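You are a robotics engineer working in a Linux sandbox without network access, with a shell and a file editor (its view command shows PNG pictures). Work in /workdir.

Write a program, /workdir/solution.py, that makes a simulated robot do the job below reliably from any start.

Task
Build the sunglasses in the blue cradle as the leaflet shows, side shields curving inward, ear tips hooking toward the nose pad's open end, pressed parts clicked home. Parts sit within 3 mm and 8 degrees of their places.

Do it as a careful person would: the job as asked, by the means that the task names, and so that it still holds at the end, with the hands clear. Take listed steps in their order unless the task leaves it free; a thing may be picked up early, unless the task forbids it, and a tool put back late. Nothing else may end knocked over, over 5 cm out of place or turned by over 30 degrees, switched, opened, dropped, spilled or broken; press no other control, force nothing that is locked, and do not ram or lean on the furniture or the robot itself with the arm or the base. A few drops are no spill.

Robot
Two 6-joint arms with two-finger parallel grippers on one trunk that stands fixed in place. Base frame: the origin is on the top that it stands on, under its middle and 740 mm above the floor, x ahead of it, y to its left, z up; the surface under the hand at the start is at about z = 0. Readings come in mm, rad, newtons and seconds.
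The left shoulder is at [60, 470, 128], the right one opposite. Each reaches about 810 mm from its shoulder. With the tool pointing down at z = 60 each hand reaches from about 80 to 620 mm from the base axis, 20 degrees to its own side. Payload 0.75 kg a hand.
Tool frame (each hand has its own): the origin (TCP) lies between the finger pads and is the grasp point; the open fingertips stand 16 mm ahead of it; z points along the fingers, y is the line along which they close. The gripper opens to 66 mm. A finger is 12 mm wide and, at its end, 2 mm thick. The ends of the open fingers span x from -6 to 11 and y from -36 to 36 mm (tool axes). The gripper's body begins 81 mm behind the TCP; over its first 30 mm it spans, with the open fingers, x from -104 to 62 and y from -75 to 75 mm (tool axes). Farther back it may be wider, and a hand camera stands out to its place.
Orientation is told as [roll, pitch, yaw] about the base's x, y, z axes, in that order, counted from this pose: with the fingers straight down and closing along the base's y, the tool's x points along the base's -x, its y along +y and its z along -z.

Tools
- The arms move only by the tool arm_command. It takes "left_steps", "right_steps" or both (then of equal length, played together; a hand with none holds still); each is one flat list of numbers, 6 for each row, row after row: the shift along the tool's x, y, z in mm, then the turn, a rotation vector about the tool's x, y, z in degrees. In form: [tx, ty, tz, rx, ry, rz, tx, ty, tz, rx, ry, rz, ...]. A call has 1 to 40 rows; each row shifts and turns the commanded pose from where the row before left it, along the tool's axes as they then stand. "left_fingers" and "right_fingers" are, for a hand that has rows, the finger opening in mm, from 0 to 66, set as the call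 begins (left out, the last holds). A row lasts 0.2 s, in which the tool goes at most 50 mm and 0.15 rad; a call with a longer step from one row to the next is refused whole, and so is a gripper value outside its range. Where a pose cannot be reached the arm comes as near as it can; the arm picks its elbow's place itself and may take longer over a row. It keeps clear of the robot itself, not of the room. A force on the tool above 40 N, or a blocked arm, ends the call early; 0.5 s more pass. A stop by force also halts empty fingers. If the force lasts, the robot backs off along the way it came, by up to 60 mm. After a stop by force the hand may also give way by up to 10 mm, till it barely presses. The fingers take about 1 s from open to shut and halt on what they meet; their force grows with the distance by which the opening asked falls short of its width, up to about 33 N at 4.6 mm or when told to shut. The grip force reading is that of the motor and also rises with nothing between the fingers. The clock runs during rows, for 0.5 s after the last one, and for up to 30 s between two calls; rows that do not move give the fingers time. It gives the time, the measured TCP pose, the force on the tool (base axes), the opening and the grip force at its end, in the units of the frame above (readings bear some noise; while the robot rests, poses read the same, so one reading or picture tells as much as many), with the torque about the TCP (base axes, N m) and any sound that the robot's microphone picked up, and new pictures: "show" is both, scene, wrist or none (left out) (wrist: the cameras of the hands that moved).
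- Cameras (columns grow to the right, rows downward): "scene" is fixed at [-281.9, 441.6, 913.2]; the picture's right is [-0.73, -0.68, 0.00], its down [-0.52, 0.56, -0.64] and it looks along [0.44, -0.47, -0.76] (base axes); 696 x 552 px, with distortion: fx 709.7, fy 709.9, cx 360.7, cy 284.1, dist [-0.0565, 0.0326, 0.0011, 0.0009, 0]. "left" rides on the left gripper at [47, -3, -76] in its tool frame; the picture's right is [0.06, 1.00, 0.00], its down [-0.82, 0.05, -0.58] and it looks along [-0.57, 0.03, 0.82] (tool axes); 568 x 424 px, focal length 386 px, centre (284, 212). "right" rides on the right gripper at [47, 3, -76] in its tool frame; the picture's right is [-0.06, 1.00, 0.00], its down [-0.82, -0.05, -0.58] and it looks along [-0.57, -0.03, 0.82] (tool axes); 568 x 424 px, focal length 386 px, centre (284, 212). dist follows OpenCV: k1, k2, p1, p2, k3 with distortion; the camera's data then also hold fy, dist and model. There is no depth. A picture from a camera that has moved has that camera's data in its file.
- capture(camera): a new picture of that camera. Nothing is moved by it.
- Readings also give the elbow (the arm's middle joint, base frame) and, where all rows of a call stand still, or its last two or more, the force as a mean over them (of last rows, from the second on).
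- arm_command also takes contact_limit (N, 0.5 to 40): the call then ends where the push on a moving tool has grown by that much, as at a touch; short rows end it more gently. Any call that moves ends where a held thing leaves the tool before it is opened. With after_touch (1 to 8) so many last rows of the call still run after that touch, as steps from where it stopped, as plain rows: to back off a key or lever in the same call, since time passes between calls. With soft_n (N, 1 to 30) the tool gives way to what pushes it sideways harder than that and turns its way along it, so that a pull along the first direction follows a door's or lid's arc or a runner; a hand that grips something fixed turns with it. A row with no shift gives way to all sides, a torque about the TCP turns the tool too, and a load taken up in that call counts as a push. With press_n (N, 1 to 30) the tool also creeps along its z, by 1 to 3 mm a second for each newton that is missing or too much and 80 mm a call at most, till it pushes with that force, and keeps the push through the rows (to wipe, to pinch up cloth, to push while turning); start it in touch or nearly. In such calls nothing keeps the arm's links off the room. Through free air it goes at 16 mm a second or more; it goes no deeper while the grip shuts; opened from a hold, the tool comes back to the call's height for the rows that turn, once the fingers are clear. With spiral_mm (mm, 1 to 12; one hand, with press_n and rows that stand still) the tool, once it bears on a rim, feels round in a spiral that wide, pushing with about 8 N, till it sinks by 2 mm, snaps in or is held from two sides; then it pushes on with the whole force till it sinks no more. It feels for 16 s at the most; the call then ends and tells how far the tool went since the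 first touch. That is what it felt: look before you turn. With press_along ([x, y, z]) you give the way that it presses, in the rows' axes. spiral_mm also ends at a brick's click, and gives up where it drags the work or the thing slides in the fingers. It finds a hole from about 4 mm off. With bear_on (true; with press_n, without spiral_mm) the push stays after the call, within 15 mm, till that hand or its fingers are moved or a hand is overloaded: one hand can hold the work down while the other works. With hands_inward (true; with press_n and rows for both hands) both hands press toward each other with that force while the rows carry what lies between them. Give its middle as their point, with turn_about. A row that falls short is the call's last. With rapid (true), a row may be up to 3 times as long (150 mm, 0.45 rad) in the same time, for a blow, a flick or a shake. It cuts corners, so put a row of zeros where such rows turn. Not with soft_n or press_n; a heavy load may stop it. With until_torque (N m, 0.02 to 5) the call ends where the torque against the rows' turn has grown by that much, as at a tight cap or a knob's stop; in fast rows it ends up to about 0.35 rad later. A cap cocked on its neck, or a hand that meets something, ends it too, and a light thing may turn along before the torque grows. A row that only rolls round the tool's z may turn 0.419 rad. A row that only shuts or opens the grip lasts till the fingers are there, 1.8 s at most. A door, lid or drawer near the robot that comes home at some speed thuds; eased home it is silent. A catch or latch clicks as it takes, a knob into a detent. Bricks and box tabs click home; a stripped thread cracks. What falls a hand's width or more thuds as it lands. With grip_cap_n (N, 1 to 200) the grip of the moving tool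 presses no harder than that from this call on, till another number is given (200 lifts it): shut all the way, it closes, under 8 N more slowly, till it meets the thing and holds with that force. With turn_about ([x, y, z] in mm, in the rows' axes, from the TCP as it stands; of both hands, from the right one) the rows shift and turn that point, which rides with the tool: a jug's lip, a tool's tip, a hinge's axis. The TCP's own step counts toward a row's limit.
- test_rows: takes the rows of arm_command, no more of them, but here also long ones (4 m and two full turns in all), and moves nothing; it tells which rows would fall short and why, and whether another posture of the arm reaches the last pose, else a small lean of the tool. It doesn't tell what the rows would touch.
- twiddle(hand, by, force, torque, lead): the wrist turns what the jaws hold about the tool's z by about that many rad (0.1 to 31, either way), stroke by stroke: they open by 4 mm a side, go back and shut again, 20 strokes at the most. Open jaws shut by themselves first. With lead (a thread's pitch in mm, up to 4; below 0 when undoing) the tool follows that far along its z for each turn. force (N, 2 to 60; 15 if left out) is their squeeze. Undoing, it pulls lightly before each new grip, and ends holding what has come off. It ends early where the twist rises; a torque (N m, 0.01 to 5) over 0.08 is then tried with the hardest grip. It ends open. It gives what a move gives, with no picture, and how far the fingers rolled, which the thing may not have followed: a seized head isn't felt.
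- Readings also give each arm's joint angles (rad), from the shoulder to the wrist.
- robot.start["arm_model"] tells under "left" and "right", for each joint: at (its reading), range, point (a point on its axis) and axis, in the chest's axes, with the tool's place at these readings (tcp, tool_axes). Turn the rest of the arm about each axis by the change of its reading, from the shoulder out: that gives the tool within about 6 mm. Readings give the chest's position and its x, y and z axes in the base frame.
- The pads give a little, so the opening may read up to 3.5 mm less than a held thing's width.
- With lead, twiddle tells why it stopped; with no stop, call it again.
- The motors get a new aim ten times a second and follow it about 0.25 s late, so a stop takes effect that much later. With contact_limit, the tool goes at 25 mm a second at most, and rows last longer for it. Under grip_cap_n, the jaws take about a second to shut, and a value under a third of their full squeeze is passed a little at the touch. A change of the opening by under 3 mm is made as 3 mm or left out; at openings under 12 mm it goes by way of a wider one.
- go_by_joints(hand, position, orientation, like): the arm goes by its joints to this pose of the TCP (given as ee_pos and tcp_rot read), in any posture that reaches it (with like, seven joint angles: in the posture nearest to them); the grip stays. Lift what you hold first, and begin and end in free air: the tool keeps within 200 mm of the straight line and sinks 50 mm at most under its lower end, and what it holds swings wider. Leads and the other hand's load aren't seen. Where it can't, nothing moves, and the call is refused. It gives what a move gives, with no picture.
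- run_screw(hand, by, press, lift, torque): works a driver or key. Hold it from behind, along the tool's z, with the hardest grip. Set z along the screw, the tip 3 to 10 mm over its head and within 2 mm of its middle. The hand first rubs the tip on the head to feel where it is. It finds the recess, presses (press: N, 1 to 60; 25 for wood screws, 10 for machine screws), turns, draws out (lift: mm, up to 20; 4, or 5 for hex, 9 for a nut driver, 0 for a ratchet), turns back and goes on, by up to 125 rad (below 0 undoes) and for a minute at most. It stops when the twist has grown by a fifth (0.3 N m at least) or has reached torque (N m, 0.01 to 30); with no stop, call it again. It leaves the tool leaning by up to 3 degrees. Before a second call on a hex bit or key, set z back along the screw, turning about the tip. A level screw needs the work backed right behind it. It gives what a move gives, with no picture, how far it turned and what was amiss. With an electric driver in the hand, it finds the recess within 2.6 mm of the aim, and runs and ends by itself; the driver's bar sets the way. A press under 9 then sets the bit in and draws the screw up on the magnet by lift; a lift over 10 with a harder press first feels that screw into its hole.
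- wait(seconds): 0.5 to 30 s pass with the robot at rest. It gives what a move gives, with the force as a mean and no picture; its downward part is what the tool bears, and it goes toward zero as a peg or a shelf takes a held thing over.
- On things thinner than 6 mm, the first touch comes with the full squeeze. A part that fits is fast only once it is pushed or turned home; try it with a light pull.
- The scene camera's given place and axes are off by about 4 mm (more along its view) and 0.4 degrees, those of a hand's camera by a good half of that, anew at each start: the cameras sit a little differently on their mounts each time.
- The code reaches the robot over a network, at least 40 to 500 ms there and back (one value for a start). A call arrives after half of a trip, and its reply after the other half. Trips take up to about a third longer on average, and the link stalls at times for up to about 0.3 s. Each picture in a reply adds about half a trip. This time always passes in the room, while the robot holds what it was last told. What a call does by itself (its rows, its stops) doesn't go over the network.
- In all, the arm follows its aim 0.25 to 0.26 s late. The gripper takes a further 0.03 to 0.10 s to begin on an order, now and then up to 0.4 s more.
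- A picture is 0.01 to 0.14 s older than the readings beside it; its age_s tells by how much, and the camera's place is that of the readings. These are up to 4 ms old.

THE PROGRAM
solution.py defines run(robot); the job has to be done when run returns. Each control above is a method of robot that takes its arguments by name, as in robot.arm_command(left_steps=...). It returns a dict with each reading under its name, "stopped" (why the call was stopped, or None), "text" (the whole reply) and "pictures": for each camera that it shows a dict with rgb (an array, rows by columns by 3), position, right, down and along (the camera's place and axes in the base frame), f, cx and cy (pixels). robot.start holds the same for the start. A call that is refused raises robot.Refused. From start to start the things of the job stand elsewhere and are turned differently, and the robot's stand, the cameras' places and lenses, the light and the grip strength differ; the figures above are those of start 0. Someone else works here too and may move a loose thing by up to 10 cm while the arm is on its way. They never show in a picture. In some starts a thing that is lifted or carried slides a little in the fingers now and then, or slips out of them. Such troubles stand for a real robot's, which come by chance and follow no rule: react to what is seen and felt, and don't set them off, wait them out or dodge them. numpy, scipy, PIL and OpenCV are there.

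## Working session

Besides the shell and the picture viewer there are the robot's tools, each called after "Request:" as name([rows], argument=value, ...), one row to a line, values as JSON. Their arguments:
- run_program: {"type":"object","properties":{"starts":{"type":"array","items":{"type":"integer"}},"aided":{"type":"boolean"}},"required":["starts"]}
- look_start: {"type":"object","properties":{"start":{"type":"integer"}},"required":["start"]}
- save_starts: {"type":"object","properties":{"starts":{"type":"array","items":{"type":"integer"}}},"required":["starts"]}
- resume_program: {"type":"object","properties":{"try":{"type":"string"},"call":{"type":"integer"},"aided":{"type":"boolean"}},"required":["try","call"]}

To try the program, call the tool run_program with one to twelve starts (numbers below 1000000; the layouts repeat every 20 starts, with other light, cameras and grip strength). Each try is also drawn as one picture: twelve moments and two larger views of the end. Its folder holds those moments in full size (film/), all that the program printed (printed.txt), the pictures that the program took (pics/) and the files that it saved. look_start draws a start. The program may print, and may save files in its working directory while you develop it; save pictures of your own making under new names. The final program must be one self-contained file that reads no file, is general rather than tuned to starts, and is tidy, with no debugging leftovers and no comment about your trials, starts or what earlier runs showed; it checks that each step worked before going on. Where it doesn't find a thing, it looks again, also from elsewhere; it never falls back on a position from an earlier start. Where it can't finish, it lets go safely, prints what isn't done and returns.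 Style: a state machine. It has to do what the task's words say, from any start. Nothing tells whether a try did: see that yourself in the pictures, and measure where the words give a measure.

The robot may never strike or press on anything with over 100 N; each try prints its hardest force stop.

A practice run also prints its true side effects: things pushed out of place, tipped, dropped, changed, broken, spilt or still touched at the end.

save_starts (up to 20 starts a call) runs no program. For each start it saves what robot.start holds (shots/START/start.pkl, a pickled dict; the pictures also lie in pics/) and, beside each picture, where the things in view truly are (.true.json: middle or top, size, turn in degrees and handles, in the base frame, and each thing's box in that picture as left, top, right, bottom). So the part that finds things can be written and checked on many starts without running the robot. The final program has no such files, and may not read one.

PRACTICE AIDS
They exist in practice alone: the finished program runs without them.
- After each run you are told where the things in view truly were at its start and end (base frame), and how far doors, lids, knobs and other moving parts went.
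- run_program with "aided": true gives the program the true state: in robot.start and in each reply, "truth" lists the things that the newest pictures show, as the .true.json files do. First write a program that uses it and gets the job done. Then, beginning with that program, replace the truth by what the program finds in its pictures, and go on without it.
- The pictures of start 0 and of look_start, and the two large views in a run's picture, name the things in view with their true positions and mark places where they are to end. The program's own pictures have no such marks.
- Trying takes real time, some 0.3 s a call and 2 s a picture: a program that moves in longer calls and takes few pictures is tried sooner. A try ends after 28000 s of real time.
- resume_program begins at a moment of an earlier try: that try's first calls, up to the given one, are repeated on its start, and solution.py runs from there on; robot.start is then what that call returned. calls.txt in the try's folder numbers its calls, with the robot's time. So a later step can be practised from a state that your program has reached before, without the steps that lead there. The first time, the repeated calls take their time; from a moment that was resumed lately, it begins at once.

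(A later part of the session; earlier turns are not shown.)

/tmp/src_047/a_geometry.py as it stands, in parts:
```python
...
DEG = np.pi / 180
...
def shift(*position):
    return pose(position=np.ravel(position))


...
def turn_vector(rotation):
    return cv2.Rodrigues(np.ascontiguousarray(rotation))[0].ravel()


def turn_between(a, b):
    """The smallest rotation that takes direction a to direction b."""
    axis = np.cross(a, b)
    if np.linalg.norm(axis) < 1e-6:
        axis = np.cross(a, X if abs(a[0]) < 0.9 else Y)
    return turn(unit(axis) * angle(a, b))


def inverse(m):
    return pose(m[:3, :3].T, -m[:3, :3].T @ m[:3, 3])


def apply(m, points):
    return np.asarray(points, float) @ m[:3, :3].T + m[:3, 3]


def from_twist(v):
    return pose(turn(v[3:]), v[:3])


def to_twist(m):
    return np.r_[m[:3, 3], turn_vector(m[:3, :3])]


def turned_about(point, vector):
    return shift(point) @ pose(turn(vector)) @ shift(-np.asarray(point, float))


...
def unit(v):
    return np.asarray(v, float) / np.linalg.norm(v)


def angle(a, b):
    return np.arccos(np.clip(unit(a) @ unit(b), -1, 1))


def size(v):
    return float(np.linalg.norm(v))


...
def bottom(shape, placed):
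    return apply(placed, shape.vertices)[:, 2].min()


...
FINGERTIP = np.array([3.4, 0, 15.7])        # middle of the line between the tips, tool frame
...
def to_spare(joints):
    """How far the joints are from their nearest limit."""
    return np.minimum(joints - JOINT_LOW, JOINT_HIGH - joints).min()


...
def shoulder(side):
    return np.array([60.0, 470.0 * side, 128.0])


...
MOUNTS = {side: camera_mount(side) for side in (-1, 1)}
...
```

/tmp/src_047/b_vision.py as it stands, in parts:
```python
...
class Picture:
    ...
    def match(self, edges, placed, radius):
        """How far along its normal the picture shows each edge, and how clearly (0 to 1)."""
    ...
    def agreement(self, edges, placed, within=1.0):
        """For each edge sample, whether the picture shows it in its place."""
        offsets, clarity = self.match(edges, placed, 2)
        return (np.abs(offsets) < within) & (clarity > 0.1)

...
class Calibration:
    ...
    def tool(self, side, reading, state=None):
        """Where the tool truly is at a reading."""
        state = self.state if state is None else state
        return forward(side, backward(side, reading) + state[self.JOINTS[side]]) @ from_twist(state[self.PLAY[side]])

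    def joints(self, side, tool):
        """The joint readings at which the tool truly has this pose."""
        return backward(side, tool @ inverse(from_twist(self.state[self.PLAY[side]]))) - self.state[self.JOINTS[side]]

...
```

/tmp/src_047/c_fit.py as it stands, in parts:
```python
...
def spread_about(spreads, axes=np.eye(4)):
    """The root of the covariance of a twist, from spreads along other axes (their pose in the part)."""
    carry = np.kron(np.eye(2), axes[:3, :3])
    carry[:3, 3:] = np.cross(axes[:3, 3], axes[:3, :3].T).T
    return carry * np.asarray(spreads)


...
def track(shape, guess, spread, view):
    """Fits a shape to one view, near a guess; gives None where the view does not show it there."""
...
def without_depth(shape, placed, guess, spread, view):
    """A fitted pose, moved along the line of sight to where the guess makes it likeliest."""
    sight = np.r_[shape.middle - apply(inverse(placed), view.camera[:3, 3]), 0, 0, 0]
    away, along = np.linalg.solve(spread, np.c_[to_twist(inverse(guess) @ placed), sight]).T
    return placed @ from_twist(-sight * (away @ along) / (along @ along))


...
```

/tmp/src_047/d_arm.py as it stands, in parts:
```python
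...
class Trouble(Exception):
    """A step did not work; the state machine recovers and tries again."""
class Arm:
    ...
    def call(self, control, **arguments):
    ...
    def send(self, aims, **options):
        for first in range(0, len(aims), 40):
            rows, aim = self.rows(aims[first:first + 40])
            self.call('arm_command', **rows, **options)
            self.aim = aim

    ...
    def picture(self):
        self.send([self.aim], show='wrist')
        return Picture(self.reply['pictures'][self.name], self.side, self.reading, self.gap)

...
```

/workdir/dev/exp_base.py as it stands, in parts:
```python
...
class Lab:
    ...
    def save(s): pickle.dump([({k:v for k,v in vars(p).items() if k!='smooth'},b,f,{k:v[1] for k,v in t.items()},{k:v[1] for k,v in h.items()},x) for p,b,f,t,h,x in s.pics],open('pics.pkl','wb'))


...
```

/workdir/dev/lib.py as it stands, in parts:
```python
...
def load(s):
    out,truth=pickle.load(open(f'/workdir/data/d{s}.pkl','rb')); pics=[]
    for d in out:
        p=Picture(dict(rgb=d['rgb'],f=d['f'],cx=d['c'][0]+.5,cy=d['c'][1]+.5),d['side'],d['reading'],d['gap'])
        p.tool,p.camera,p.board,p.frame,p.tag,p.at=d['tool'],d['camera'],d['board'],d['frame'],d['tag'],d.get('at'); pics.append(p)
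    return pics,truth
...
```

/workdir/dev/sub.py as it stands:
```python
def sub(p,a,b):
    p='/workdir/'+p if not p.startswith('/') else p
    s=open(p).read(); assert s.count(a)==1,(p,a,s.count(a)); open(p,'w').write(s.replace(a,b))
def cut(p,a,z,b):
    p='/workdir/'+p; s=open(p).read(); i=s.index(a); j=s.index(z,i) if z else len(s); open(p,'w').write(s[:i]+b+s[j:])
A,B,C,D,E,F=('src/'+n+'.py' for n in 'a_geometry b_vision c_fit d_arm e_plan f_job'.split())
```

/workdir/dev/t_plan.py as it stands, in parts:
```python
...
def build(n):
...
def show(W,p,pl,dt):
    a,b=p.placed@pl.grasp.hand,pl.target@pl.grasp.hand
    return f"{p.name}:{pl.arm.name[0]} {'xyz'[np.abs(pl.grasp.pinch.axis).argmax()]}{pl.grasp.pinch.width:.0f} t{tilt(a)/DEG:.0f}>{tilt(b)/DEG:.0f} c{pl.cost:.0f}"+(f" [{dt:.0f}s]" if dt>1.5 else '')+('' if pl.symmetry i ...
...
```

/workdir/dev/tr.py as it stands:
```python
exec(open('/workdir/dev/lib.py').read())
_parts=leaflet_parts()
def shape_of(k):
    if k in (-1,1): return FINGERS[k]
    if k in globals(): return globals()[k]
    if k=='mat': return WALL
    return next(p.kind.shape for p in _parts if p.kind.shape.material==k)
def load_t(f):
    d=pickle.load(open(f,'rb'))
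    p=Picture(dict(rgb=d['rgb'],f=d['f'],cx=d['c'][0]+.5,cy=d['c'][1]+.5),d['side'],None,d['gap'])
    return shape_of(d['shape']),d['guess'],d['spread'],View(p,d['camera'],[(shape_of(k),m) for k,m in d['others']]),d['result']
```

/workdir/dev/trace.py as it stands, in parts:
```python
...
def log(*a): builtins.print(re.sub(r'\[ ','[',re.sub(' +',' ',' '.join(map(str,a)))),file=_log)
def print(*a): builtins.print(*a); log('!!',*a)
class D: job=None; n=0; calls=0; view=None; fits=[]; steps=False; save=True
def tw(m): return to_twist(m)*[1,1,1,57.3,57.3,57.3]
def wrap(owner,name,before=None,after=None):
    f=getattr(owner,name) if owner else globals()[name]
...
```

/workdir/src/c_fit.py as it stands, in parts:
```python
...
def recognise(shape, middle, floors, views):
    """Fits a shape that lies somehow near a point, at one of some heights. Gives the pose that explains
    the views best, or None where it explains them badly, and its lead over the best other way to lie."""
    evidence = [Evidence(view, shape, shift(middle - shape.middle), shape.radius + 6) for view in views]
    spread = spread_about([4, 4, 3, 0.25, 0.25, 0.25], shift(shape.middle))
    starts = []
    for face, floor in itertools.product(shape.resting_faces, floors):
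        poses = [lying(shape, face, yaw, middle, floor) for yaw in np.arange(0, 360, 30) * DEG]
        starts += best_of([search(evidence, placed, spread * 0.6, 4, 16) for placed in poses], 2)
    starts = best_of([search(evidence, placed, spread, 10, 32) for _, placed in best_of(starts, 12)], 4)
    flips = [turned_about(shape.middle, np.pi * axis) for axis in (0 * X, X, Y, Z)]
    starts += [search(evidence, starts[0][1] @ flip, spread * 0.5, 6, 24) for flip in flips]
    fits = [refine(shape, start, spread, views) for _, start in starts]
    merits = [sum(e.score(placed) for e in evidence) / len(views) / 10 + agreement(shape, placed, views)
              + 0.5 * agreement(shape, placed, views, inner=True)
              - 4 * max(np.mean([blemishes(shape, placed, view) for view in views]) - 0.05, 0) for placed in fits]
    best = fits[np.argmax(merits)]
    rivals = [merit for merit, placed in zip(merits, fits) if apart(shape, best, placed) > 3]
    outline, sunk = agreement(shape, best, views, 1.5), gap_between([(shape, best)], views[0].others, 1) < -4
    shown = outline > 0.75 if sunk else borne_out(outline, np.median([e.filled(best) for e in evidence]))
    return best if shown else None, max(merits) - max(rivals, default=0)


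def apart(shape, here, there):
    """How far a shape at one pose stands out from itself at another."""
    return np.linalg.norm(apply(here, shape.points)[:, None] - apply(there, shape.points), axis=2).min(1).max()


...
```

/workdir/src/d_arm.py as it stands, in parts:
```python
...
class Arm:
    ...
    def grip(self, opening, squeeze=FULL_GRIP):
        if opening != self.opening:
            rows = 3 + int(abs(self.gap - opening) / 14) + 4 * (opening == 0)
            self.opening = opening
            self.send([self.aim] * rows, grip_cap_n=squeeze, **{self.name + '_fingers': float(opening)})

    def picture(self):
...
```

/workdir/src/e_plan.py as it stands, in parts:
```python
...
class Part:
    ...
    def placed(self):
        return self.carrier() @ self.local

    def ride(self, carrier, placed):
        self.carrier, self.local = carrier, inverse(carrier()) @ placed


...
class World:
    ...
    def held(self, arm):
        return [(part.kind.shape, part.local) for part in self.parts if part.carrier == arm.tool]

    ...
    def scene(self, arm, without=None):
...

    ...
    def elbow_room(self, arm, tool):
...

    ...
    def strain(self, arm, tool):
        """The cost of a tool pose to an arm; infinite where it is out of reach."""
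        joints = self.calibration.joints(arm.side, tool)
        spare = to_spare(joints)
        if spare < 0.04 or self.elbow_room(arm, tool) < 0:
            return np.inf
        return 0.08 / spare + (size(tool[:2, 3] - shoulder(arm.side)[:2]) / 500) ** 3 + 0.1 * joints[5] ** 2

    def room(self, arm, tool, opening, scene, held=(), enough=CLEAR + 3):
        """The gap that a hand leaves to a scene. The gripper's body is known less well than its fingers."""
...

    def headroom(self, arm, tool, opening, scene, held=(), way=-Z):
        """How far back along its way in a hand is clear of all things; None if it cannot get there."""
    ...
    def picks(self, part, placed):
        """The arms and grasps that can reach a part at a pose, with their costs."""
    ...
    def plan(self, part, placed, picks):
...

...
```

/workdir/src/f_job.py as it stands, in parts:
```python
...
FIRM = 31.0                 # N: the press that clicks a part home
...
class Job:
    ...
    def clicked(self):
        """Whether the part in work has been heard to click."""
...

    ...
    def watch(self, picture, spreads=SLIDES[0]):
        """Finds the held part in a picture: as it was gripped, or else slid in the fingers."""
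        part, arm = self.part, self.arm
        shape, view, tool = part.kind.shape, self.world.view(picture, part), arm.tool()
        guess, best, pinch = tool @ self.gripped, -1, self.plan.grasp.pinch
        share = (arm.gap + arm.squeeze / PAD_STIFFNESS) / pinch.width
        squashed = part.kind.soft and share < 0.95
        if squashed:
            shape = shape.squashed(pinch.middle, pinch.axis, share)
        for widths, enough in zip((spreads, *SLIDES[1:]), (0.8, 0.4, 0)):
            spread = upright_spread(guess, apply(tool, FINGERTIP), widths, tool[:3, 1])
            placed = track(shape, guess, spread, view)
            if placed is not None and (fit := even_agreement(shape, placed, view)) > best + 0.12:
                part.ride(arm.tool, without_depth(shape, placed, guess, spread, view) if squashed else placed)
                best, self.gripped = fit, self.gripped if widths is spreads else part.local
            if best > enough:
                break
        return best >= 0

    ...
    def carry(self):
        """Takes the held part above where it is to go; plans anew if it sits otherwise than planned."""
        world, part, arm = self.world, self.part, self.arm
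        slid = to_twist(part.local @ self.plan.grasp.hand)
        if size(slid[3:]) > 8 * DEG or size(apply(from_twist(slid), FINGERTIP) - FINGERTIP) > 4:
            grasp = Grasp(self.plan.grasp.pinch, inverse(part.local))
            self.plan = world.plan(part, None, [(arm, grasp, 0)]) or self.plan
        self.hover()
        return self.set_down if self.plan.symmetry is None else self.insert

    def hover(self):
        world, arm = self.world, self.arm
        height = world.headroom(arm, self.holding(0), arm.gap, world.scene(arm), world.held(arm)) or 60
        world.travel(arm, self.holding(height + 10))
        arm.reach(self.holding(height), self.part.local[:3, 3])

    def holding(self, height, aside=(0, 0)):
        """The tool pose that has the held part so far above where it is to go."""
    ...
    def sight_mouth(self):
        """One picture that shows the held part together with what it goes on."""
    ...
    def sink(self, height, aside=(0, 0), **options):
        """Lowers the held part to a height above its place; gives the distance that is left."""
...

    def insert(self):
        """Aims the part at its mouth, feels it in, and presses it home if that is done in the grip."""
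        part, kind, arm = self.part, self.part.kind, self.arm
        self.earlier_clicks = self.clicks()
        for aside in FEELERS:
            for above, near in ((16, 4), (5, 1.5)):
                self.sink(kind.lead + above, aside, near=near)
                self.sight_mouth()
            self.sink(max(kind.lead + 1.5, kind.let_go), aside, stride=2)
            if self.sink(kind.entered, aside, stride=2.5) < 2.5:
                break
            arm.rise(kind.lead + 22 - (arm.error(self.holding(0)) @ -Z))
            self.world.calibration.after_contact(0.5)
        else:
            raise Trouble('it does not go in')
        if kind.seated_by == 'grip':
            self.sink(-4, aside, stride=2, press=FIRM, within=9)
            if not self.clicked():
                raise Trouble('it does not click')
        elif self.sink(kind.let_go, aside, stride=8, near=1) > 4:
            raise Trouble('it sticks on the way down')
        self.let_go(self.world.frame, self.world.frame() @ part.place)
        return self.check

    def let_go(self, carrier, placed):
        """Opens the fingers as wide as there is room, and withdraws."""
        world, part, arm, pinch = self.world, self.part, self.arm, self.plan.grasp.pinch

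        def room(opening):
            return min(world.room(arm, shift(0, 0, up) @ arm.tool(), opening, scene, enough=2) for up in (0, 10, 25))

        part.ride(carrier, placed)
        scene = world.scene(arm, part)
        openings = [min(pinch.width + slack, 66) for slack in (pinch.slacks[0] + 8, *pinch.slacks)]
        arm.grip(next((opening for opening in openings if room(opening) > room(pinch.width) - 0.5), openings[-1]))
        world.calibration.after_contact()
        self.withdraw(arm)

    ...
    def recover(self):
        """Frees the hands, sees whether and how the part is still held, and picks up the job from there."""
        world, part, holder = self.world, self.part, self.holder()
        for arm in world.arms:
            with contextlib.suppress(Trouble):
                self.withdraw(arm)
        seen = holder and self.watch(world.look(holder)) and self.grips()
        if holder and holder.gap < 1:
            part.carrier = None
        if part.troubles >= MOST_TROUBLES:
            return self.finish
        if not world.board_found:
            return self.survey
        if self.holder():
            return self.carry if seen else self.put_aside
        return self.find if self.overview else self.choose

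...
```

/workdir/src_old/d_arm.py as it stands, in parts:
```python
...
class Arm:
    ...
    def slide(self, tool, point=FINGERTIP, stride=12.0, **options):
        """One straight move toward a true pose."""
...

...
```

View /tmp/m.png

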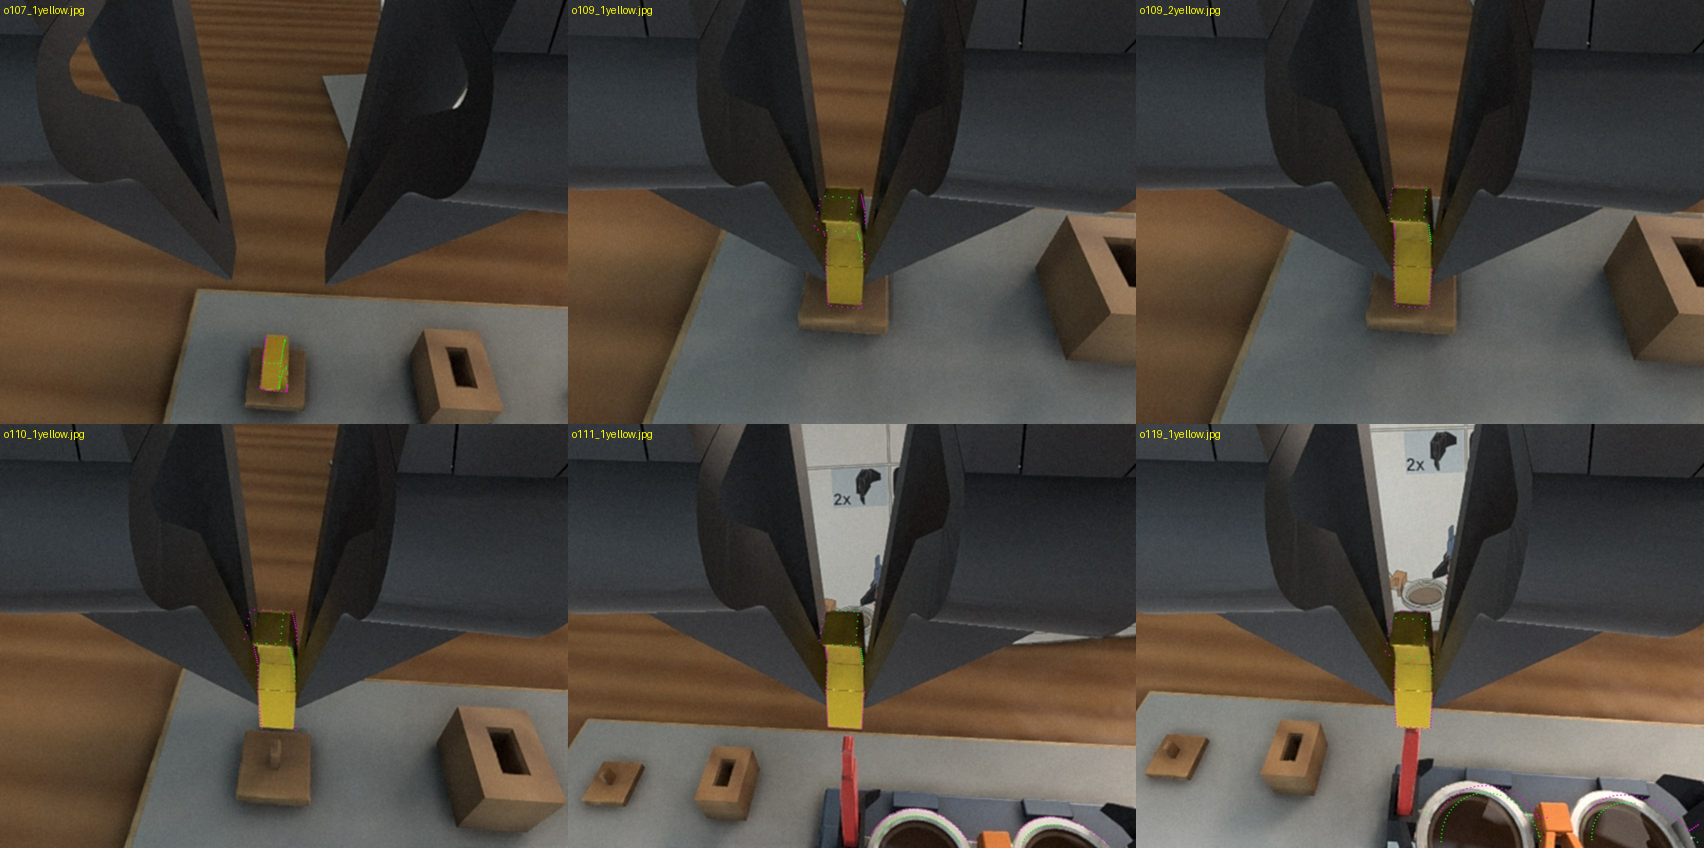

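```bash
cd /workdir/runs/047_start206 && python3 - <<'EOF'
from PIL import Image
ims=[Image.open(f).crop(b).resize((400,520),Image.BICUBIC) for f,b in (('o107_1yellow.jpg',(470,630,630,838)),('o108_1yellow.jpg',(460,480,660,740)),('o109_1yellow.jpg',(450,360,650,620)),('o109_2yellow.jpg',(450,360,650,620)))]
W=Image.new('RGB',(1600,520))
for k,i in enumerate(ims): W.paste(i,(400*k,0))
W.save('/tmp/m.png')
EOF
grep ' pic .* L ' log.txt | awk '{print $2,$6}' | tr '\n' ' '; cd ..; for d in 047_*; do echo $d $(grep -A2 '== lift \[\(yellow\|green\)' $d/log.txt | grep track | sed 's/.*moved \(\[[^]]*\]\).* out \([^ ]*\).*/\1 \2/'); done
```

```text
6 0.18, 7 0.88, 8 0.74, 9 0.85, 10 1.0, 11 0.72, 12 0.92, 13 0.93, 14 0.96, 17 0.74, 18 0.79, 19 0.76, 20 0.81, 21 0.8, 22 0.78, 23 0.8, 24 0.73, 25 0.81, 35 0.88, 36 0.83, 37 0.71, 38 0.9, 39 0.91, 40 0.92, 41 0.9, 42 0.9, 43 0.88, 51 0.77, 52 0.78, 53 0.85, 54 0.79, 55 0.87, 56 0.88, 57 0.86, 58 1.0, 59 0.97, 60 0.95, 61 0.97, 62 0.8, 63 0.87, 64 0.86, 65 0.81, 66 0.82, 67 0.82, 68 0.81, 69 0.82, 70 0.77, 71 0.78, 107 0.74, 108 0.69, 109 0.75, 110 0.76, 111 0.84, 112 0.83, 113 0.86, 114 0.85, 115 0.84, 116 0.86, 117 0.63, 118 0.65, 119 0.69, 120 0.65, 121 0.7, 122 0.74, 123 0.86, 047_start200 [-1.33 -0.11 0.47] 0.77/0.79 [-0.85 -0.1 0.24] 0.92/0.94
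047_start201 [-0.05 0.08 0.27] 0.68/0.70 [-1.16 0.04 0.58] 0.86/0.91
047_start202 [-1.52 -0.21 0.13] 0.43/0.47 [-1.22 0.01 0.88] 0.88/0.88
047_start204 [-0.52 0.02 0.03] 0.80/0.83 [-0.41 0.04 0.15] 0.94/0.94
047_start206 [-0.86 0.35 0.23] 0.46/0.58 [-0.27 -0.14 0.63] 0.82/0.82
047_start208 [-0.5 0.3 0.54] 0.55/0.64 [-0.53 -0.14 0.47] 0.93/0.93
047_start210 [-0.55 -0.32 0.41] 0.57/0.60 [-0.57 0.05 0.71] 0.86/0.86
047_start214 [-0.86 -0.09 0.35] 0.71/0.76 [3.3 -0.52 1.24] 0.99/0.99 [-0.35 -0.47 0.42] 0.82/0.82
047_start215 [-0.44 0.11 0.62] 0.77/0.77 [-0.31 -0.02 0.54] 0.94/0.94
047_start216 [-1.27 -0.02 0.41] 0.65/0.67 [-0.79 -0.11 0.55] 0.78/0.80
047_start217 [-1.73 -0.04 0.53] 0.63/0.63 [-1.26 -0.07 0.91] 0.88/0.88
047_start219 [-2.65 0.18 0.9 ] 0.65/0.67 [-0.93 0.08 0.57] 0.80/0.80
```

View /tmp/m.png

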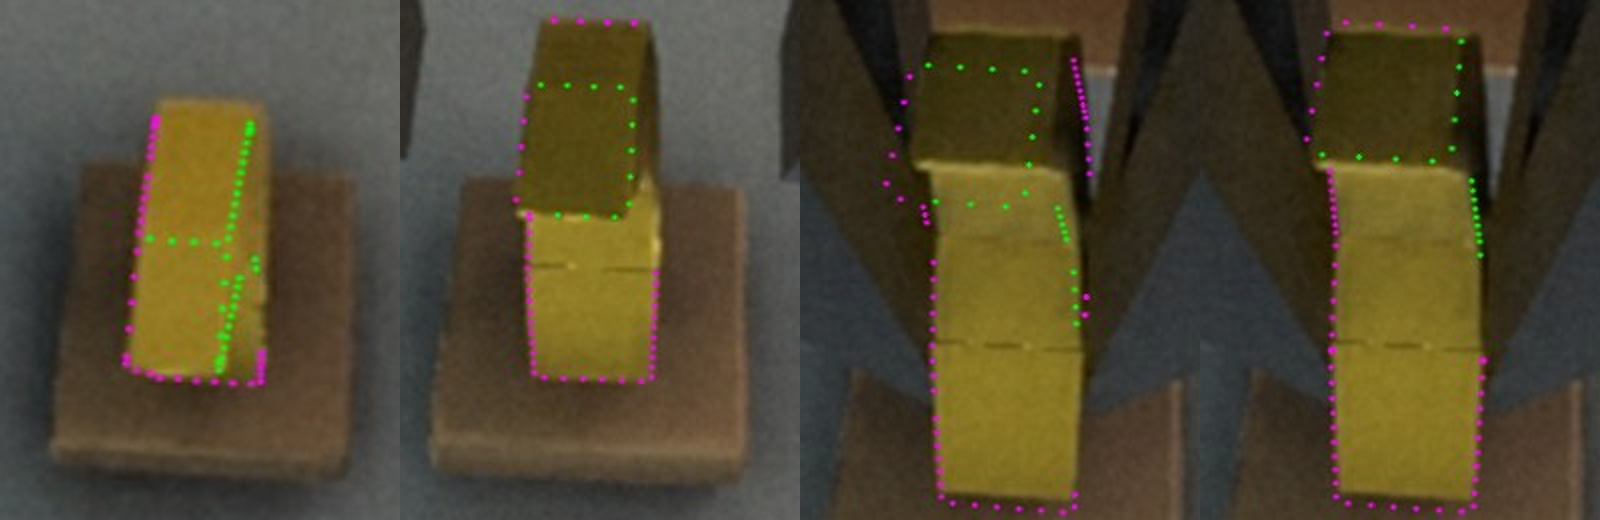

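```bash
cd /workdir && cat > dev/t_tip.py <<'EOF'
import os; os.environ['OMP_NUM_THREADS']=os.environ['OPENBLAS_NUM_THREADS']='1'
exec(open('/workdir/dev/tr.py').read())
import re
def tip_cases(runs,states=('lift',),mats=('yellow','green')):
    for run in runs:
        state=''; k=0
        for line in open(run+'/log.txt'):
            if line.startswith('=='): state=line.split()[1]; k=0; name=line.split('[')[1].split(']')[0]
            m=re.match(r' pic (\d+)',line)
            if m:
                k+=1
                if state in states and name.split()[0] in mats and k==1 and os.path.exists(f'{run}/t{int(m[1]):03d}_1.pkl'): yield run,int(m[1]),load_t(f'{run}/t{int(m[1]):03d}_1.pkl')
if __name__=='__main__':
  for run,n,(sh,guess,spread,view,res) in tip_cases(sorted(glob.glob('runs/047_*'))):
    if angle(guess[:3,2],Z)>.3: continue
    wide=spread_about([3,3,4,.05,.05,.05]); P=track(sh,guess,wide,view)
    if P is None: print(run,n,None); continue
    d=P[:3,3]-guess[:3,3]; s=unit(view.camera[:3,3]-guess[:3,3])
    print(run[5:],n,sh.material,'d',d,'toward cam %.1f'%(d@s),'rot',turn_vector(P[:3,:3]@guess[:3,:3].T)*57.3,'agr %.2f / tight %.2f'%(agreement(sh,P,[view],1.5),agreement(sh,res,[view],1.5)),'gap',view.picture.gap,'cam',apply(inverse(guess),view.camera[:3,3]).round())
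EOF
python3 dev/t_tip.py
```

```text
047_start200 74 yellow d [-1.43 -0.05  1.01] toward cam 1.6 rot [-0.17 -0.51  1.17] agr 0.78 / tight 0.79 gap 8.0 cam [-57.  -6.  83.]
047_start200 81 green d [-0.78  0.06  0.25] toward cam 0.6 rot [ 0.38 -0.15 -0.19] agr 0.94 / tight 0.94 gap 8.3 cam [-57.   1.  87.]
047_start201 74 yellow d [-1.04  0.91  0.75] toward cam 1.2 rot [ 0.48 -1.63  7.64] agr 0.63 / tight 0.70 gap 8.2 cam [-57.  -2.  86.]
047_start201 81 green d [-1.7   0.17  1.5 ] toward cam 2.2 rot [-0.08 -0.31  0.6 ] agr 0.90 / tight 0.91 gap 7.9 cam [-60.   2.  87.]
047_start202 81 yellow d [-1.75 -0.04  0.34] toward cam 1.3 rot [0.24 0.17 0.58] agr 0.44 / tight 0.47 gap 8.0 cam [-61.  -6.  90.]
047_start202 88 green d [-1.39  0.03  1.14] toward cam 1.7 rot [-0.15 -0.13  0.41] agr 0.90 / tight 0.88 gap 8.0 cam [-58.   3.  88.]
047_start204 74 yellow d [-0.76 -0.39 -0.51] toward cam -0.0 rot [-0.07 -0.88 -3.11] agr 0.65 / tight 0.83 gap 8.1 cam [-57.  -2.  89.]
047_start204 81 green d [-0.74  0.11  0.29] toward cam 0.6 rot [ 0.35  0.4  -0.54] agr 0.92 / tight 0.94 gap 7.8 cam [-58.   2.  92.]
047_start206 109 yellow d [-2.68  0.05  2.39] toward cam 3.5 rot [ 0.27  2.12 -0.75] agr 0.67 / tight 0.58 gap 8.3 cam [-63.  -4.  92.]
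047_start206 126 green d [-0.96  0.23  2.01] toward cam 2.2 rot [0.47 0.18 0.51] agr 0.83 / tight 0.82 gap 8.3 cam [-59.   1.  89.]
047_start208 89 yellow d [-1.48 -0.2   1.78] toward cam 2.3 rot [-0.83  2.28 -0.27] agr 0.65 / tight 0.64 gap 8.2 cam [-57.  -4.  91.]
047_start208 96 green d [-0.66  0.03  0.91] toward cam 1.1 rot [ 0.16 -0.38  0.49] agr 0.93 / tight 0.93 gap 8.0 cam [-58.   3.  84.]
047_start210 81 yellow d [-0.94  0.04  0.99] toward cam 1.3 rot [0.4  0.13 1.74] agr 0.64 / tight 0.60 gap 8.0 cam [-58.  -6.  87.]
047_start210 88 green d [-0.54  0.12  1.  ] toward cam 1.1 rot [ 0.21 -0.5  -0.36] agr 0.88 / tight 0.86 gap 8.0 cam [-53.   1.  88.]
047_start214 74 yellow d [-0.85  0.05  1.16] toward cam 1.4 rot [ 0.25 -0.39  0.44] agr 0.73 / tight 0.76 gap 8.0 cam [-57.  -3.  84.]
047_start215 74 yellow d [-0.78  0.01  1.85] toward cam 2.0 rot [-0.17 -0.93  0.49] agr 0.74 / tight 0.77 gap 8.1 cam [-59.  -5.  91.]
047_start215 81 green d [-0.71  0.02  1.1 ] toward cam 1.3 rot [-0.18 -0.03  0.44] agr 0.94 / tight 0.94 gap 8.1 cam [-56.   2.  82.]
047_start216 100 yellow d [-1.64  0.08  1.13] toward cam 1.8 rot [-0.49  0.93  1.93] agr 0.83 / tight 0.67 gap 8.0 cam [-57.  -1.  87.]
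047_start216 107 green d [-1.48  0.16  1.62] toward cam 2.2 rot [ 0.94 -0.17 -1.34] agr 0.82 / tight 0.80 gap 8.0 cam [-60.   3.  87.]
047_start217 103 yellow d [-1.9   0.89  1.02] toward cam 1.9 rot [ 2.99 -0.63  2.77] agr 0.45 / tight 0.63 gap 8.0 cam [-59.  -2.  90.]
047_start217 110 green d [-1.44  0.13  1.48] toward cam 2.0 rot [ 0.5  -0.6  -0.29] agr 0.90 / tight 0.88 gap 8.0 cam [-62.   2.  92.]
047_start219 94 yellow d [-3.09  0.18  1.68] toward cam 3.1 rot [ 0.02 -0.22  0.05] agr 0.56 / tight 0.67 gap 8.2 cam [-57.  -3.  88.]
047_start219 101 green d [-1.34  0.06  1.44] toward cam 1.9 rot [ 0.28 -0.38 -1.32] agr 0.80 / tight 0.80 gap 8.2 cam [-59.   4.  87.]
```

```bash
cd /workdir && cat dev/retries.py; python3 dev/retries.py 047; python3 dev/retries.py 042
```

```text
import glob,re,sys
for f in sorted(sum([glob.glob(f'runs/{p}_start*/log.txt') for p in sys.argv[1:]],[])):
    S=re.split(r'^== ',open(f).read(),flags=re.M); out=[]
    for s in S:
        h=s.split('\n')[0]; name=h[h.find('[')+1:h.find(']')]
        if h.startswith('insert') and s.count('\n pic ')>2: out.append(f'{name} x{s.count(chr(10)+" pic ")//2}')
        if h.startswith('check') and s.count('\n pic ')>1: out.append(f'check {name} {s.count(chr(10)+" pic ")}')
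        if h.startswith('press') and 'snap' not in s: out.append(f'press {name} no click')
        if h.startswith('set_down'): out.append(f'rest {name}')
        if h.startswith('inspect'): out.append(f'inspect {s.count(chr(10)+" pic ")}')
        out+=re.findall(r'^!! (?!The sun)(.*)',s,flags=re.M)
    print(f[5:17],'|'.join(out)[:330])
047_start200 inspect 2
047_start201 inspect 2
047_start202 rest right shield|inspect 1
047_start204 inspect 2
047_start206 rest left shield|rest right shield|rest right shield|right shield: the fingers met something on the way down|right shield: the fingers met something on the way down|rest right shield|yellow ear tip x3|yellow ear tip: it does not click|yellow ear tip x2|check yellow ear tip 2|check green ear tip 3|inspect 2
047_start208 rest nose pad|left shield x2|right shield x2|check right shield 2|inspect 1
047_start210 rest right shield|inspect 1
047_start214 green ear tip: a move ended early: stopped in row 1 (right hand): the force on the tool passed its limit at 40 N (the readings are from after the stop); the commanded pose is now the measured one|green ear tip: it is not where it was|rest green ear tip|green ear tip: there is no clear way for the hand|green ear tip: there is no 
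047_start215 inspect 2
047_start216 left shield: it is not where it was|rest left shield|inspect 2
047_start217 rest nose pad|check red temple 2|rest left shield|rest left shield|rest left shield|inspect 2
047_start219 nose pad: it is not where it was|rest left shield|inspect 1
042_start103 inspect 2
042_start109 rest left shield|inspect 2
042_start116 check left lens 3|press left lens no click|check left lens 6|left lens: it is not in its place|left lens: there is no way to grip it|left lens: there is no way to grip it|left lens: there is no way to grip it|left lens: there is no way to grip it|left lens: there is no way to grip it|left lens: there is no way to grip it|left le
042_start122 rest right shield|inspect 2
042_start125 rest nose pad|inspect 2
042_start126 rest left shield|rest right shield|rest right shield|inspect 1
042_start131 inspect 1
042_start132 inspect 1
042_start133 check blue temple 2|inspect 2
042_start138 red temple x4|check red temple 2|right shield: there is no way to grip it|inspect 1
042_start147 check red temple 2|green ear tip x2|inspect 1
042_start157 rest left shield|inspect 2
```

```bash
cd /workdir && python3 - <<'EOF'
import glob,re,numpy as np
for mat in ('yellow','green','red','blue'):
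  R=[]
  for f in sorted(glob.glob('runs/04[27]_start*/log.txt')):
    for s in re.split(r'^== ',open(f).read(),flags=re.M):
        if s.startswith('insert ['+mat) and 'snap' in s:
            L=re.findall(r'lower left (\S+) err \[(\S+) +(\S+) *\].*\n +steps (.*)',s)
            st=[[float(v) for v in re.split('[,/]',t)] for t in L[-1][3].split()]
            ent=[[float(v) for v in re.split('[,/]',t)] for t in L[-2][3].split()][-1]
            hard=[q for q in st if q[3]>=14]
            R.append([ent[0],ent[1],st[-1][0],st[-1][1],-st[-1][2]-4,(-hard[0][2]-4) if hard else np.nan])
  R=np.array(R); print(mat,len(R),'entered err',R[:,:2].mean(0).round(2),'click err',R[:,2:4].mean(0).round(2),R[:,2:4].std(0).round(2),'height at click %.1f±%.1f'%(R[:,4].mean(),R[:,4].std()),'first hard',np.sort(R[:,5]).round(1))
EOF
```

```text
yellow 23 entered err [ 0.2  -0.06] click err [-0.3   0.19] [0.36 0.66] height at click -0.1±1.8 first hard [2.  2.9 3.1 3.5 3.6 3.6 3.7 3.9 4.  4.  4.1 4.3 4.6 nan nan nan nan nan
 nan nan nan nan nan]
green 22 entered err [ 0.08 -0.07] click err [-0.27 -0.3 ] [0.28 0.61] height at click -0.7±0.4 first hard [-1.4 -0.9 -0.8 -0.6  2.7  3.7  3.7  4.   4.1  nan  nan  nan  nan  nan
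  nan  nan  nan  nan  nan  nan  nan  nan]
red 23 entered err [ 0.13 -0.03] click err [ 0.05 -0.6 ] [0.3  0.54] height at click 0.2±0.6 first hard [-0.4  0.1  0.2  0.2  0.3  0.3  0.4  0.4  0.7  0.8  0.9  1.1  1.2  1.2
  1.4  1.5  1.6  2.1  nan  nan  nan  nan  nan]
blue 23 entered err [0.15 0.04] click err [-0.06  1.13] [0.31 0.82] height at click 0.6±0.7 first hard [-0.1  0.3  0.3  0.3  0.4  0.6  0.7  0.7  0.9  0.9  1.   1.   1.3  1.4
  1.5  1.6  1.6  1.6  nan  nan  nan  nan  nan]
```

```bash
cd /workdir && grep -n -B12 '== pick \[green ear tip\] t=974' runs/047_start214/log.txt | grep -E 'recog|plan' | cut -c1-200; tail -22 runs/047_start214/log.txt | cut -c1-170; cat > /tmp/q.py <<'EOF'
import sys; sys.argv=['x']
exec(open('/workdir/dev/t_plan.py').read().split("if __name__")[0])
W=build(14)
for q in W.parts[:-1]: q.carrier,q.local=W.frame,q.place
p=W.parts[-1]
sh,guess,spread,view,res=None,None,None,None,None
d=pickle.load(open('/workdir/runs/047_start214/t102_1.pkl','rb')); P=d['result']; p.ride(W.board,shift(-1,0,0)@P)
pl=W.plan(p,p.placed,W.picks(p,p.placed)); print(show(W,p,pl,0)); a=pl.arm
d=pickle.load(open('/workdir/runs/047_start214/t104_1.pkl','rb')); tool=d['camera']@inverse(MOUNTS[-1]); local=inverse(tool)@d['result']
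print(to_twist(local@pl.grasp.hand))
p.carrier,p.local=a.tool,inverse(pl.grasp.hand)
for h in range(0,120,10):
    t=shift(0,0,h)@pl.target@pl.grasp.hand; j=W.calibration.joints(-1,t)
    print(h,j,'spare %.3f elbow %.0f room %.1f'%(to_spare(j),W.elbow_room(a,t),W.room(a,t,8,W.scene(a),W.held(a))))
EOF
python3 /tmp/q.py; grep -n "def to_spare" -A6 src/a_geometry.py
```

```text
538- recognise green [9] 2 lead 0.99 (array([178.39, -179.46, 12.53]), 'tilt 92 yaw 151')
541- plan right pinch [1. 0. 0.] 12.9 tilt 8>7 cost 12.8 REST
 pic 111 R True [(0, 0.9, 103)] board [195.99 -30.8 ] 0.4 frame [0.49 -0.91 -0.35]
 track green moved [0.18 0.21 -0.36] [0.07 -0.28 -0.08] at [-36.38 -163.55 67.08] out 0.82/0.82 filled 1.00
== carry [green ear tip] t=1031 call=719 cpu=92 wall=20:58:38
!! green ear tip: there is no clear way for the hand
== recover [green ear tip] t=1031 call=719 cpu=92 wall=20:58:38
 pic 112 R True [(0, 0.92, 105)] board [195.99 -30.83] 0.5 frame [0.5 -0.91 -0.35]
 track green moved [0.18 0.22 -0.38] [0.11 -0.28 -0.07] at [-36.49 -163.45 67.4 ] out 0.80/0.80 filled 1.00
== carry [green ear tip] t=1032 call=720 cpu=93 wall=20:58:41
!! green ear tip: there is no clear way for the hand
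== recover [green ear tip] t=1032 call=720 cpu=93 wall=20:58:41
 pic 113 R True [(0, 0.9, 105)] board [195.97 -30.85] 0.5 frame [0.5 -0.91 -0.35]
 track green moved [0.17 0.21 -0.37] [0.04 -0.26 -0.06] at [-36.47 -163.34 67.53] out 0.81/0.81 filled 1.00
== finish [green ear tip] t=1034 call=721 cpu=93 wall=20:58:44
== put_aside [green ear tip] t=1034 call=721 cpu=93 wall=20:58:44
 travel right to [97. -250. 69.] err [1.1 3.3 3.1]
 lower left 1.9 err [-0.41 -0.04] rot [-0.24 0.05 -0.28] n 9 F [-1.8 -5.7 8.3] gap 8.0
 steps 0.1,-1.1,-27.3/6 0.4,0.3,-21.8/6 0.9,0.2,-15.4/6 -0.5,-0.1,-9.4/7 -0.3,0.2,-4.3/6 -0.4,0.5,-2.1/14 -0.4,0.3,-2.0/19 -0.4,0.1,-2.0/20 -0.4,-0.0,-1.9/8
 grip 64.9 -> 64.8
 rise 20 n 4 worst [0.16 0.99] gap 64.8
 travel right to [260. -400. 230.] err [1.6 -0.8 4.1]
!! Not done: green ear tip
end t 1055.8 calls 738 pics 113 cpu 94
green ear tip:r x13 t17>17 c13 REST tilt 93
[ 5.61 -0.54 -4.48 -0.   -0.22 -0.  ]
0 [ 1.43  0.89  0.85  0.19  1.18 -0.72] spare 0.283 elbow 343 room -0.0
10 [ 1.43  0.88  0.83  0.19  1.2  -0.71] spare 0.292 elbow 342 room 10.0
20 [ 1.43  0.87  0.81  0.19  1.23 -0.71] spare 0.299 elbow 341 room 20.0
30 [ 1.43  0.87  0.79  0.19  1.26 -0.7 ] spare 0.304 elbow 340 room 21.2
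40 [ 1.43  0.86  0.76  0.19  1.29 -0.7 ] spare 0.308 elbow 340 room 25.0
50 [ 1.43  0.86  0.73  0.19  1.32 -0.69] spare 0.311 elbow 339 room 25.0
60 [ 1.43  0.86  0.7   0.18  1.35 -0.68] spare 0.311 elbow 339 room 25.0
70 [ 1.43  0.86  0.67  0.18  1.38 -0.68] spare 0.309 elbow 340 room 25.0
80 [ 1.43  0.87  0.62  0.18  1.42 -0.67] spare 0.293 elbow 340 room 25.0
90 [ 1.43  0.87  0.57  0.18  1.46 -0.66] spare 0.243 elbow 342 room 25.0
100 [ 1.43  0.89  0.51  0.18  1.51 -0.65] spare 0.182 elbow 344 room 25.0
110 [ 1.43  0.91  0.43  0.18  1.56 -0.64] spare 0.103 elbow 347 room 25.0
397:def to_spare(joints):
398-    """How far the joints are from their nearest limit."""
399-    return np.minimum(joints - JOINT_LOW, JOINT_HIGH - joints).min()
400-
401-
402-def hand_at(side, tool):
403-    """The gripper's body and the forearm."""
```

```bash
cd /workdir && PYTHONPATH=dev python3 - <<'EOF'
from sub import *
sub(D,'''        if opening != self.opening:
            rows = 3 + int(abs(self.gap - opening) / 14) + 4 * (opening == 0)
            self.opening = opening
            self.send([self.aim] * rows, grip_cap_n=squeeze, **{self.name + '_fingers': float(opening)})
''','''        """Sets the fingers, a second time if a jolt at their first touch ends the call."""
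        if opening != self.opening:
            rows = 3 + int(abs(self.gap - opening) / 14) + 4 * (opening == 0)
            options = {self.name + '_fingers': float(opening), 'grip_cap_n': squeeze}
            self.opening = opening
            try:
                self.send([self.aim] * rows, **options)
            except Trouble:
                self.send([self.aim] * rows, **options)
''')
sub(C,'''    return best if shown else None, max(merits)''','''    return laid_down(shape, best, floors) if shown else None, max(merits)''')
sub(C,'''def apart(shape''','''def laid_down(shape, placed, floors):
    """A fitted pose, made to lie exactly on one of some heights if it nearly does."""
    for face, floor in itertools.product(shape.resting_faces, floors):
        lean = turn_vector(turn_between(placed[:3, :3] @ face, -Z))
        level = turned_about(apply(placed, shape.middle), lean) @ placed
        if size(lean) < 5 * DEG and abs(floor - bottom(shape, level)) < 2.2:
            return shift(0, 0, floor - bottom(shape, level)) @ level
    return placed


def apart(shape''')
sub(E,'''        return 0.08 / spare + (size(''','''        return 0.08 / spare + (0.12 / spare) ** 2 + (size(''')
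sub(F,'''                part.ride(arm.tool, without_depth(shape, placed, guess, spread, view) if squashed else placed)
''','''                vague = squashed or part.kind.soft and widths is not spreads
                part.ride(arm.tool, without_depth(shape, placed, guess, spread, view) if vague else placed)
''')
sub(F,'''        if size(slid[3:]) > 8 * DEG or size(apply(from_twist(slid), FINGERTIP) - FINGERTIP) > 4:''','''        if part.troubles or size(slid[3:]) > 8 * DEG or size(apply(from_twist(slid), FINGERTIP) - FINGERTIP) > 4:''')
sub(F,'''plans anew if it sits otherwise than planned."""''','''plans anew after a trouble or a slide."""''')
sub(F,'''        height = world.headroom(arm, self.holding(0), arm.gap, world.scene(arm), world.held(arm)) or 60
''','''        least = 30 if self.plan.symmetry is None else 30 + self.part.kind.lead
        height = world.headroom(arm, self.holding(0), arm.gap, world.scene(arm), world.held(arm)) or least
''')
sub(F,'''            self.sink(-4, aside, stride=2, press=FIRM, within=9)
            if not self.clicked():
                raise Trouble('it does not click')
        elif''','''            self.push_home(aside)
        elif''')
sub(F,'''    def let_go(self''','''    def push_home(self, aside):
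        """Presses the held part till it clicks; it may slide in the fingers meanwhile."""
        for _ in range(3):
            self.sink(-4, aside, stride=2, press=FIRM, within=20)
            if self.clicked():
                return
            self.sight_mouth()
        raise Trouble('it does not click')

    def let_go(self''')
sub(F,'''            return self.carry if seen else self.put_aside''','''            return self.carry if seen and part.troubles % 4 else self.put_aside''')
EOF
grep -n "def turn_between" -A8 src/a_geometry.py; grep -n "0.12 / spare" src/e_plan.py | awk '{print length($0)}'; sh dev/plans.sh "list(range(20))" > /tmp/plans_after2.txt; diff <(sed 's/ \[[0-9]*s\]//g; s/ c[0-9]*//g' /tmp/plans_after.txt|sort -n) <(sed 's/ \[[0-9]*s\]//g; s/ c[0-9]*//g' /tmp/plans_after2.txt|sort -n) | cut -c1-300
```

```text
44:def turn_between(a, b):
45-    """The smallest rotation that takes direction a to direction b."""
46-    axis = np.cross(a, b)
47-    if np.linalg.norm(axis) < 1e-6:
48-        axis = np.cross(a, X if abs(a[0]) < 0.9 else Y)
49-    return turn(unit(axis) * angle(a, b))
50-
51-
52-def inverse(m):
134
10,11c10,11
< 9 nose:l y12 t8>10 | lshield:r x49 t21>46 REST tilt 24 | lshield:l y11 t10>10 | rshield:r y11 t22>20 | yellow:l y9 t10>10 | green:r y9 t10>10
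< 10 nose:l y12 t1>0 | lshield:l y11 t10>10 | rshield:r x49 t30>30 REST tilt 0 | rshield:r y11 t20>20 | yellow:l y9 t10>10 | green:r y9 t10>10
---
> 9 nose:l y12 t8>10 | lshield:r x49 t21>46 REST tilt 24 | lshield:r y11 t10>10 | rshield:r y11 t22>20 | yellow:l y9 t10>10 | green:r y9 t10>10
> 10 nose:l y12 t1>0 | lshield:l y11 t10>10 | rshield:r x49 t30>30 REST tilt 0 | rshield:r y11 t0>0 | yellow:l y9 t10>10 | green:r y9 t10>10
17c17
< 16 nose:r y12 t4>0 | lshield:r x49 t40>38 REST tilt 12 | lshield:r y11 t10>10 | rshield:r y11 t20>20 | yellow:l y9 t10>10 | green:r y9 t10>10
---
> 16 nose:r y12 t4>0 | lshield:r x49 t20>46 REST tilt 24 | lshield:l y11 t10>10 | rshield:r y11 t20>20 | yellow:l y9 t10>10 | green:r y9 t10>10
```

```bash
cd /workdir && PYTHONPATH=dev python3 - <<'EOF'
from sub import *
sub(E,'''        return 0.08 / spare + (0.12 / spare) ** 2 + (size(tool[:2, 3] - shoulder(arm.side)[:2]) / 500) ** 3 + 0.1 * joints[5] ** 2
''','''        stretch = size(tool[:2, 3] - shoulder(arm.side)[:2]) / 500
        return 0.08 / spare + (0.12 / spare) ** 2 + stretch ** 3 + 0.1 * joints[5] ** 2
''')
EOF
for s in 206 217; do echo $s; awk '/== choose \[blue temple/{f=1} /== pick \[yellow/{f=0} f' runs/047_start$s/log.txt | grep -E '^(== (pick|insert|set_down|free|put_aside|survey)|!!)|recognise|plan ' | sed 's/ call=.*//' | cut -c1-150; done;  awk '/== pick \[right shield/{n++} n==3' runs/047_start206/log.txt | cut -c1-260 | head -16
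```

```text
206
 plan left pinch [1. 0. 0.] 49 tilt 40>38 cost 9.1 REST
== pick [left shield] t=584
== set_down [left shield] t=631
 recognise black [9] 2 lead 0.85 (array([179.32, 188.48, 19.82]), 'tilt 0 yaw 90')
 plan left pinch [0. 1. 0.] 11.1 tilt 0>0 cost 5.7 
== pick [left shield] t=667
== insert [left shield] t=704
 plan right pinch [1. 0. 0.] 49 tilt 0>0 cost 20.4 REST
== pick [right shield] t=754
== set_down [right shield] t=790
 recognise black [9] 2 lead 1.00 (array([166.96, -150.38, 17.64]), 'tilt 91 yaw -0')
 plan right pinch [1. 0. 0.] 49 tilt 21>46 cost 8.9 REST
== pick [right shield] t=829
== set_down [right shield] t=870
 recognise black [9] 2 lead 0.18 None
 recognise black [9] 3 lead 0.02 (array([162.19, -147.89, 17.76]), 'tilt 102 yaw -110')
 recognise black [9] 4 lead 0.07 (array([161.84, -147.83, 18.52]), 'tilt 100 yaw -108')
 recognise black [9] 5 lead 0.00 (array([161.42, -148.07, 17.93]), 'tilt 100 yaw -109')
 plan right pinch [1. 0. 0.] 18.5 tilt 30>46 cost 12.8 REST
== pick [right shield] t=959
!! right shield: the fingers met something on the way down
 plan right pinch [1. 0. 0.] 18.5 tilt 4>7 cost 26.2 REST
== pick [right shield] t=1001
!! right shield: the fingers met something on the way down
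 plan right pinch [1. 0. 0.] 49 tilt 3>3 cost 25.6 REST
== pick [right shield] t=1056
== set_down [right shield] t=1100
 recognise black [9] 2 lead 0.62 (array([164.62, -152.94, 19.92]), 'tilt 5 yaw 102')
 plan right pinch [0. 1. 0.] 11.1 tilt 16>20 cost 4.8 
== pick [right shield] t=1155
== insert [right shield] t=1197
 plan left pinch [0. 1. 0.] 9 tilt 10>10 cost 4.2 
217
 plan left pinch [1. 0. 0.] 49 tilt 20>46 cost 8.6 REST
== pick [left shield] t=594
== set_down [left shield] t=633
 recognise black [9] 2 lead 0.37 (array([173.89, 186.72, 17.15]), 'tilt 117 yaw -60')
 plan left pinch [1. 0. 0.] 18.5 tilt 48>46 cost 13.9 REST
== pick [left shield] t=674
 plan left pinch [1. 0. 0.] 18.5 tilt 47>51 cost 7.4 REST
== set_down [left shield] t=721
 recognise black [9] 2 lead 0.55 (array([179.03, 191.09, 15.97]), 'tilt 118 yaw -49')
 plan left pinch [1. 0. 0.] 18.5 tilt 48>46 cost 13.6 REST
== pick [left shield] t=768
== set_down [left shield] t=811
 recognise black [9] 2 lead 0.86 (array([169.24, 187.25, 20.38]), 'tilt 0 yaw -63')
 plan left pinch [0. 1. 0.] 11.1 tilt 10>10 cost 5.6 
== pick [left shield] t=859
== insert [left shield] t=894
 plan left pinch [0. 1. 0.] 11.1 tilt 0>0 cost 7.0 
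== pick [right shield] t=942
== insert [right shield] t=973
 plan left pinch [0. 1. 0.] 9 tilt 10>10 cost 4.2 
== pick [right shield] t=959 call=613 cpu=96 wall=20:55:56
 grip 34.5 -> 34.7
 travel right to [166. -153. 80.] err [0.2 2.1 4.7]
 lower left 0.0 err [0.14 0.65] rot [0.64 -0.36 0.01] n 0 F [0.2 0.1 4.1] gap 34.7
 pic 89 R True [(0, 0.97, 105)] board [196.16 18.42] -0.5 frame [0.26 -0.52 -0.35]
 track black moved [1. -1.84 -0.44] [-0.75 0.32 0.07] at [-41.12 -165.28 22.25] out 0.28/0.44 filled 0.90
 lower left 2.2 err [0.71 -0.94] rot [-0.3 -0.32 -0.17] n 2 F [1.7 2. 5.5] gap 34.7
 pic 90 R True [(0, 0.93, 81)] board [196.19 18.42] -0.5 frame [0.26 -0.52 -0.35]
 track black moved [-1.3 0.5 -0.75] [0.04 6.51 0.49] at [-41.46 -165.01 22.98] out 0.31/0.43 filled 0.91
 lower left 2.7 err [-1.87 -0.85] rot [-0.23 0.18 0.76] n 10 F [2.8 0.5 7.9] gap 34.9
 steps 2.3,4.6,-25.2/0 2.4,3.4,-20.9/2 0.4,1.4,-16.4/1 -0.7,0.1,-12.6/3 -2.1,-2.0,-7.9/4 -2.0,-1.9,-4.9/5 -1.6,-1.6,-4.2/10 -1.8,-0.8,-3.0/11 -1.9,-0.8,-2.8/14 -1.9,-0.9,-2.8/8
!! right shield: the fingers met something on the way down
== recover [right shield] t=988 call=630 cpu=97 wall=20:56:24
 rise 30 n 5 worst [2.01 1.35] gap 34.7
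== choose [right shield] t=993 call=635 cpu=97 wall=20:56:33
 travel right to [260. -400. 230.] err [-0.4 -0.2 3.8]
```

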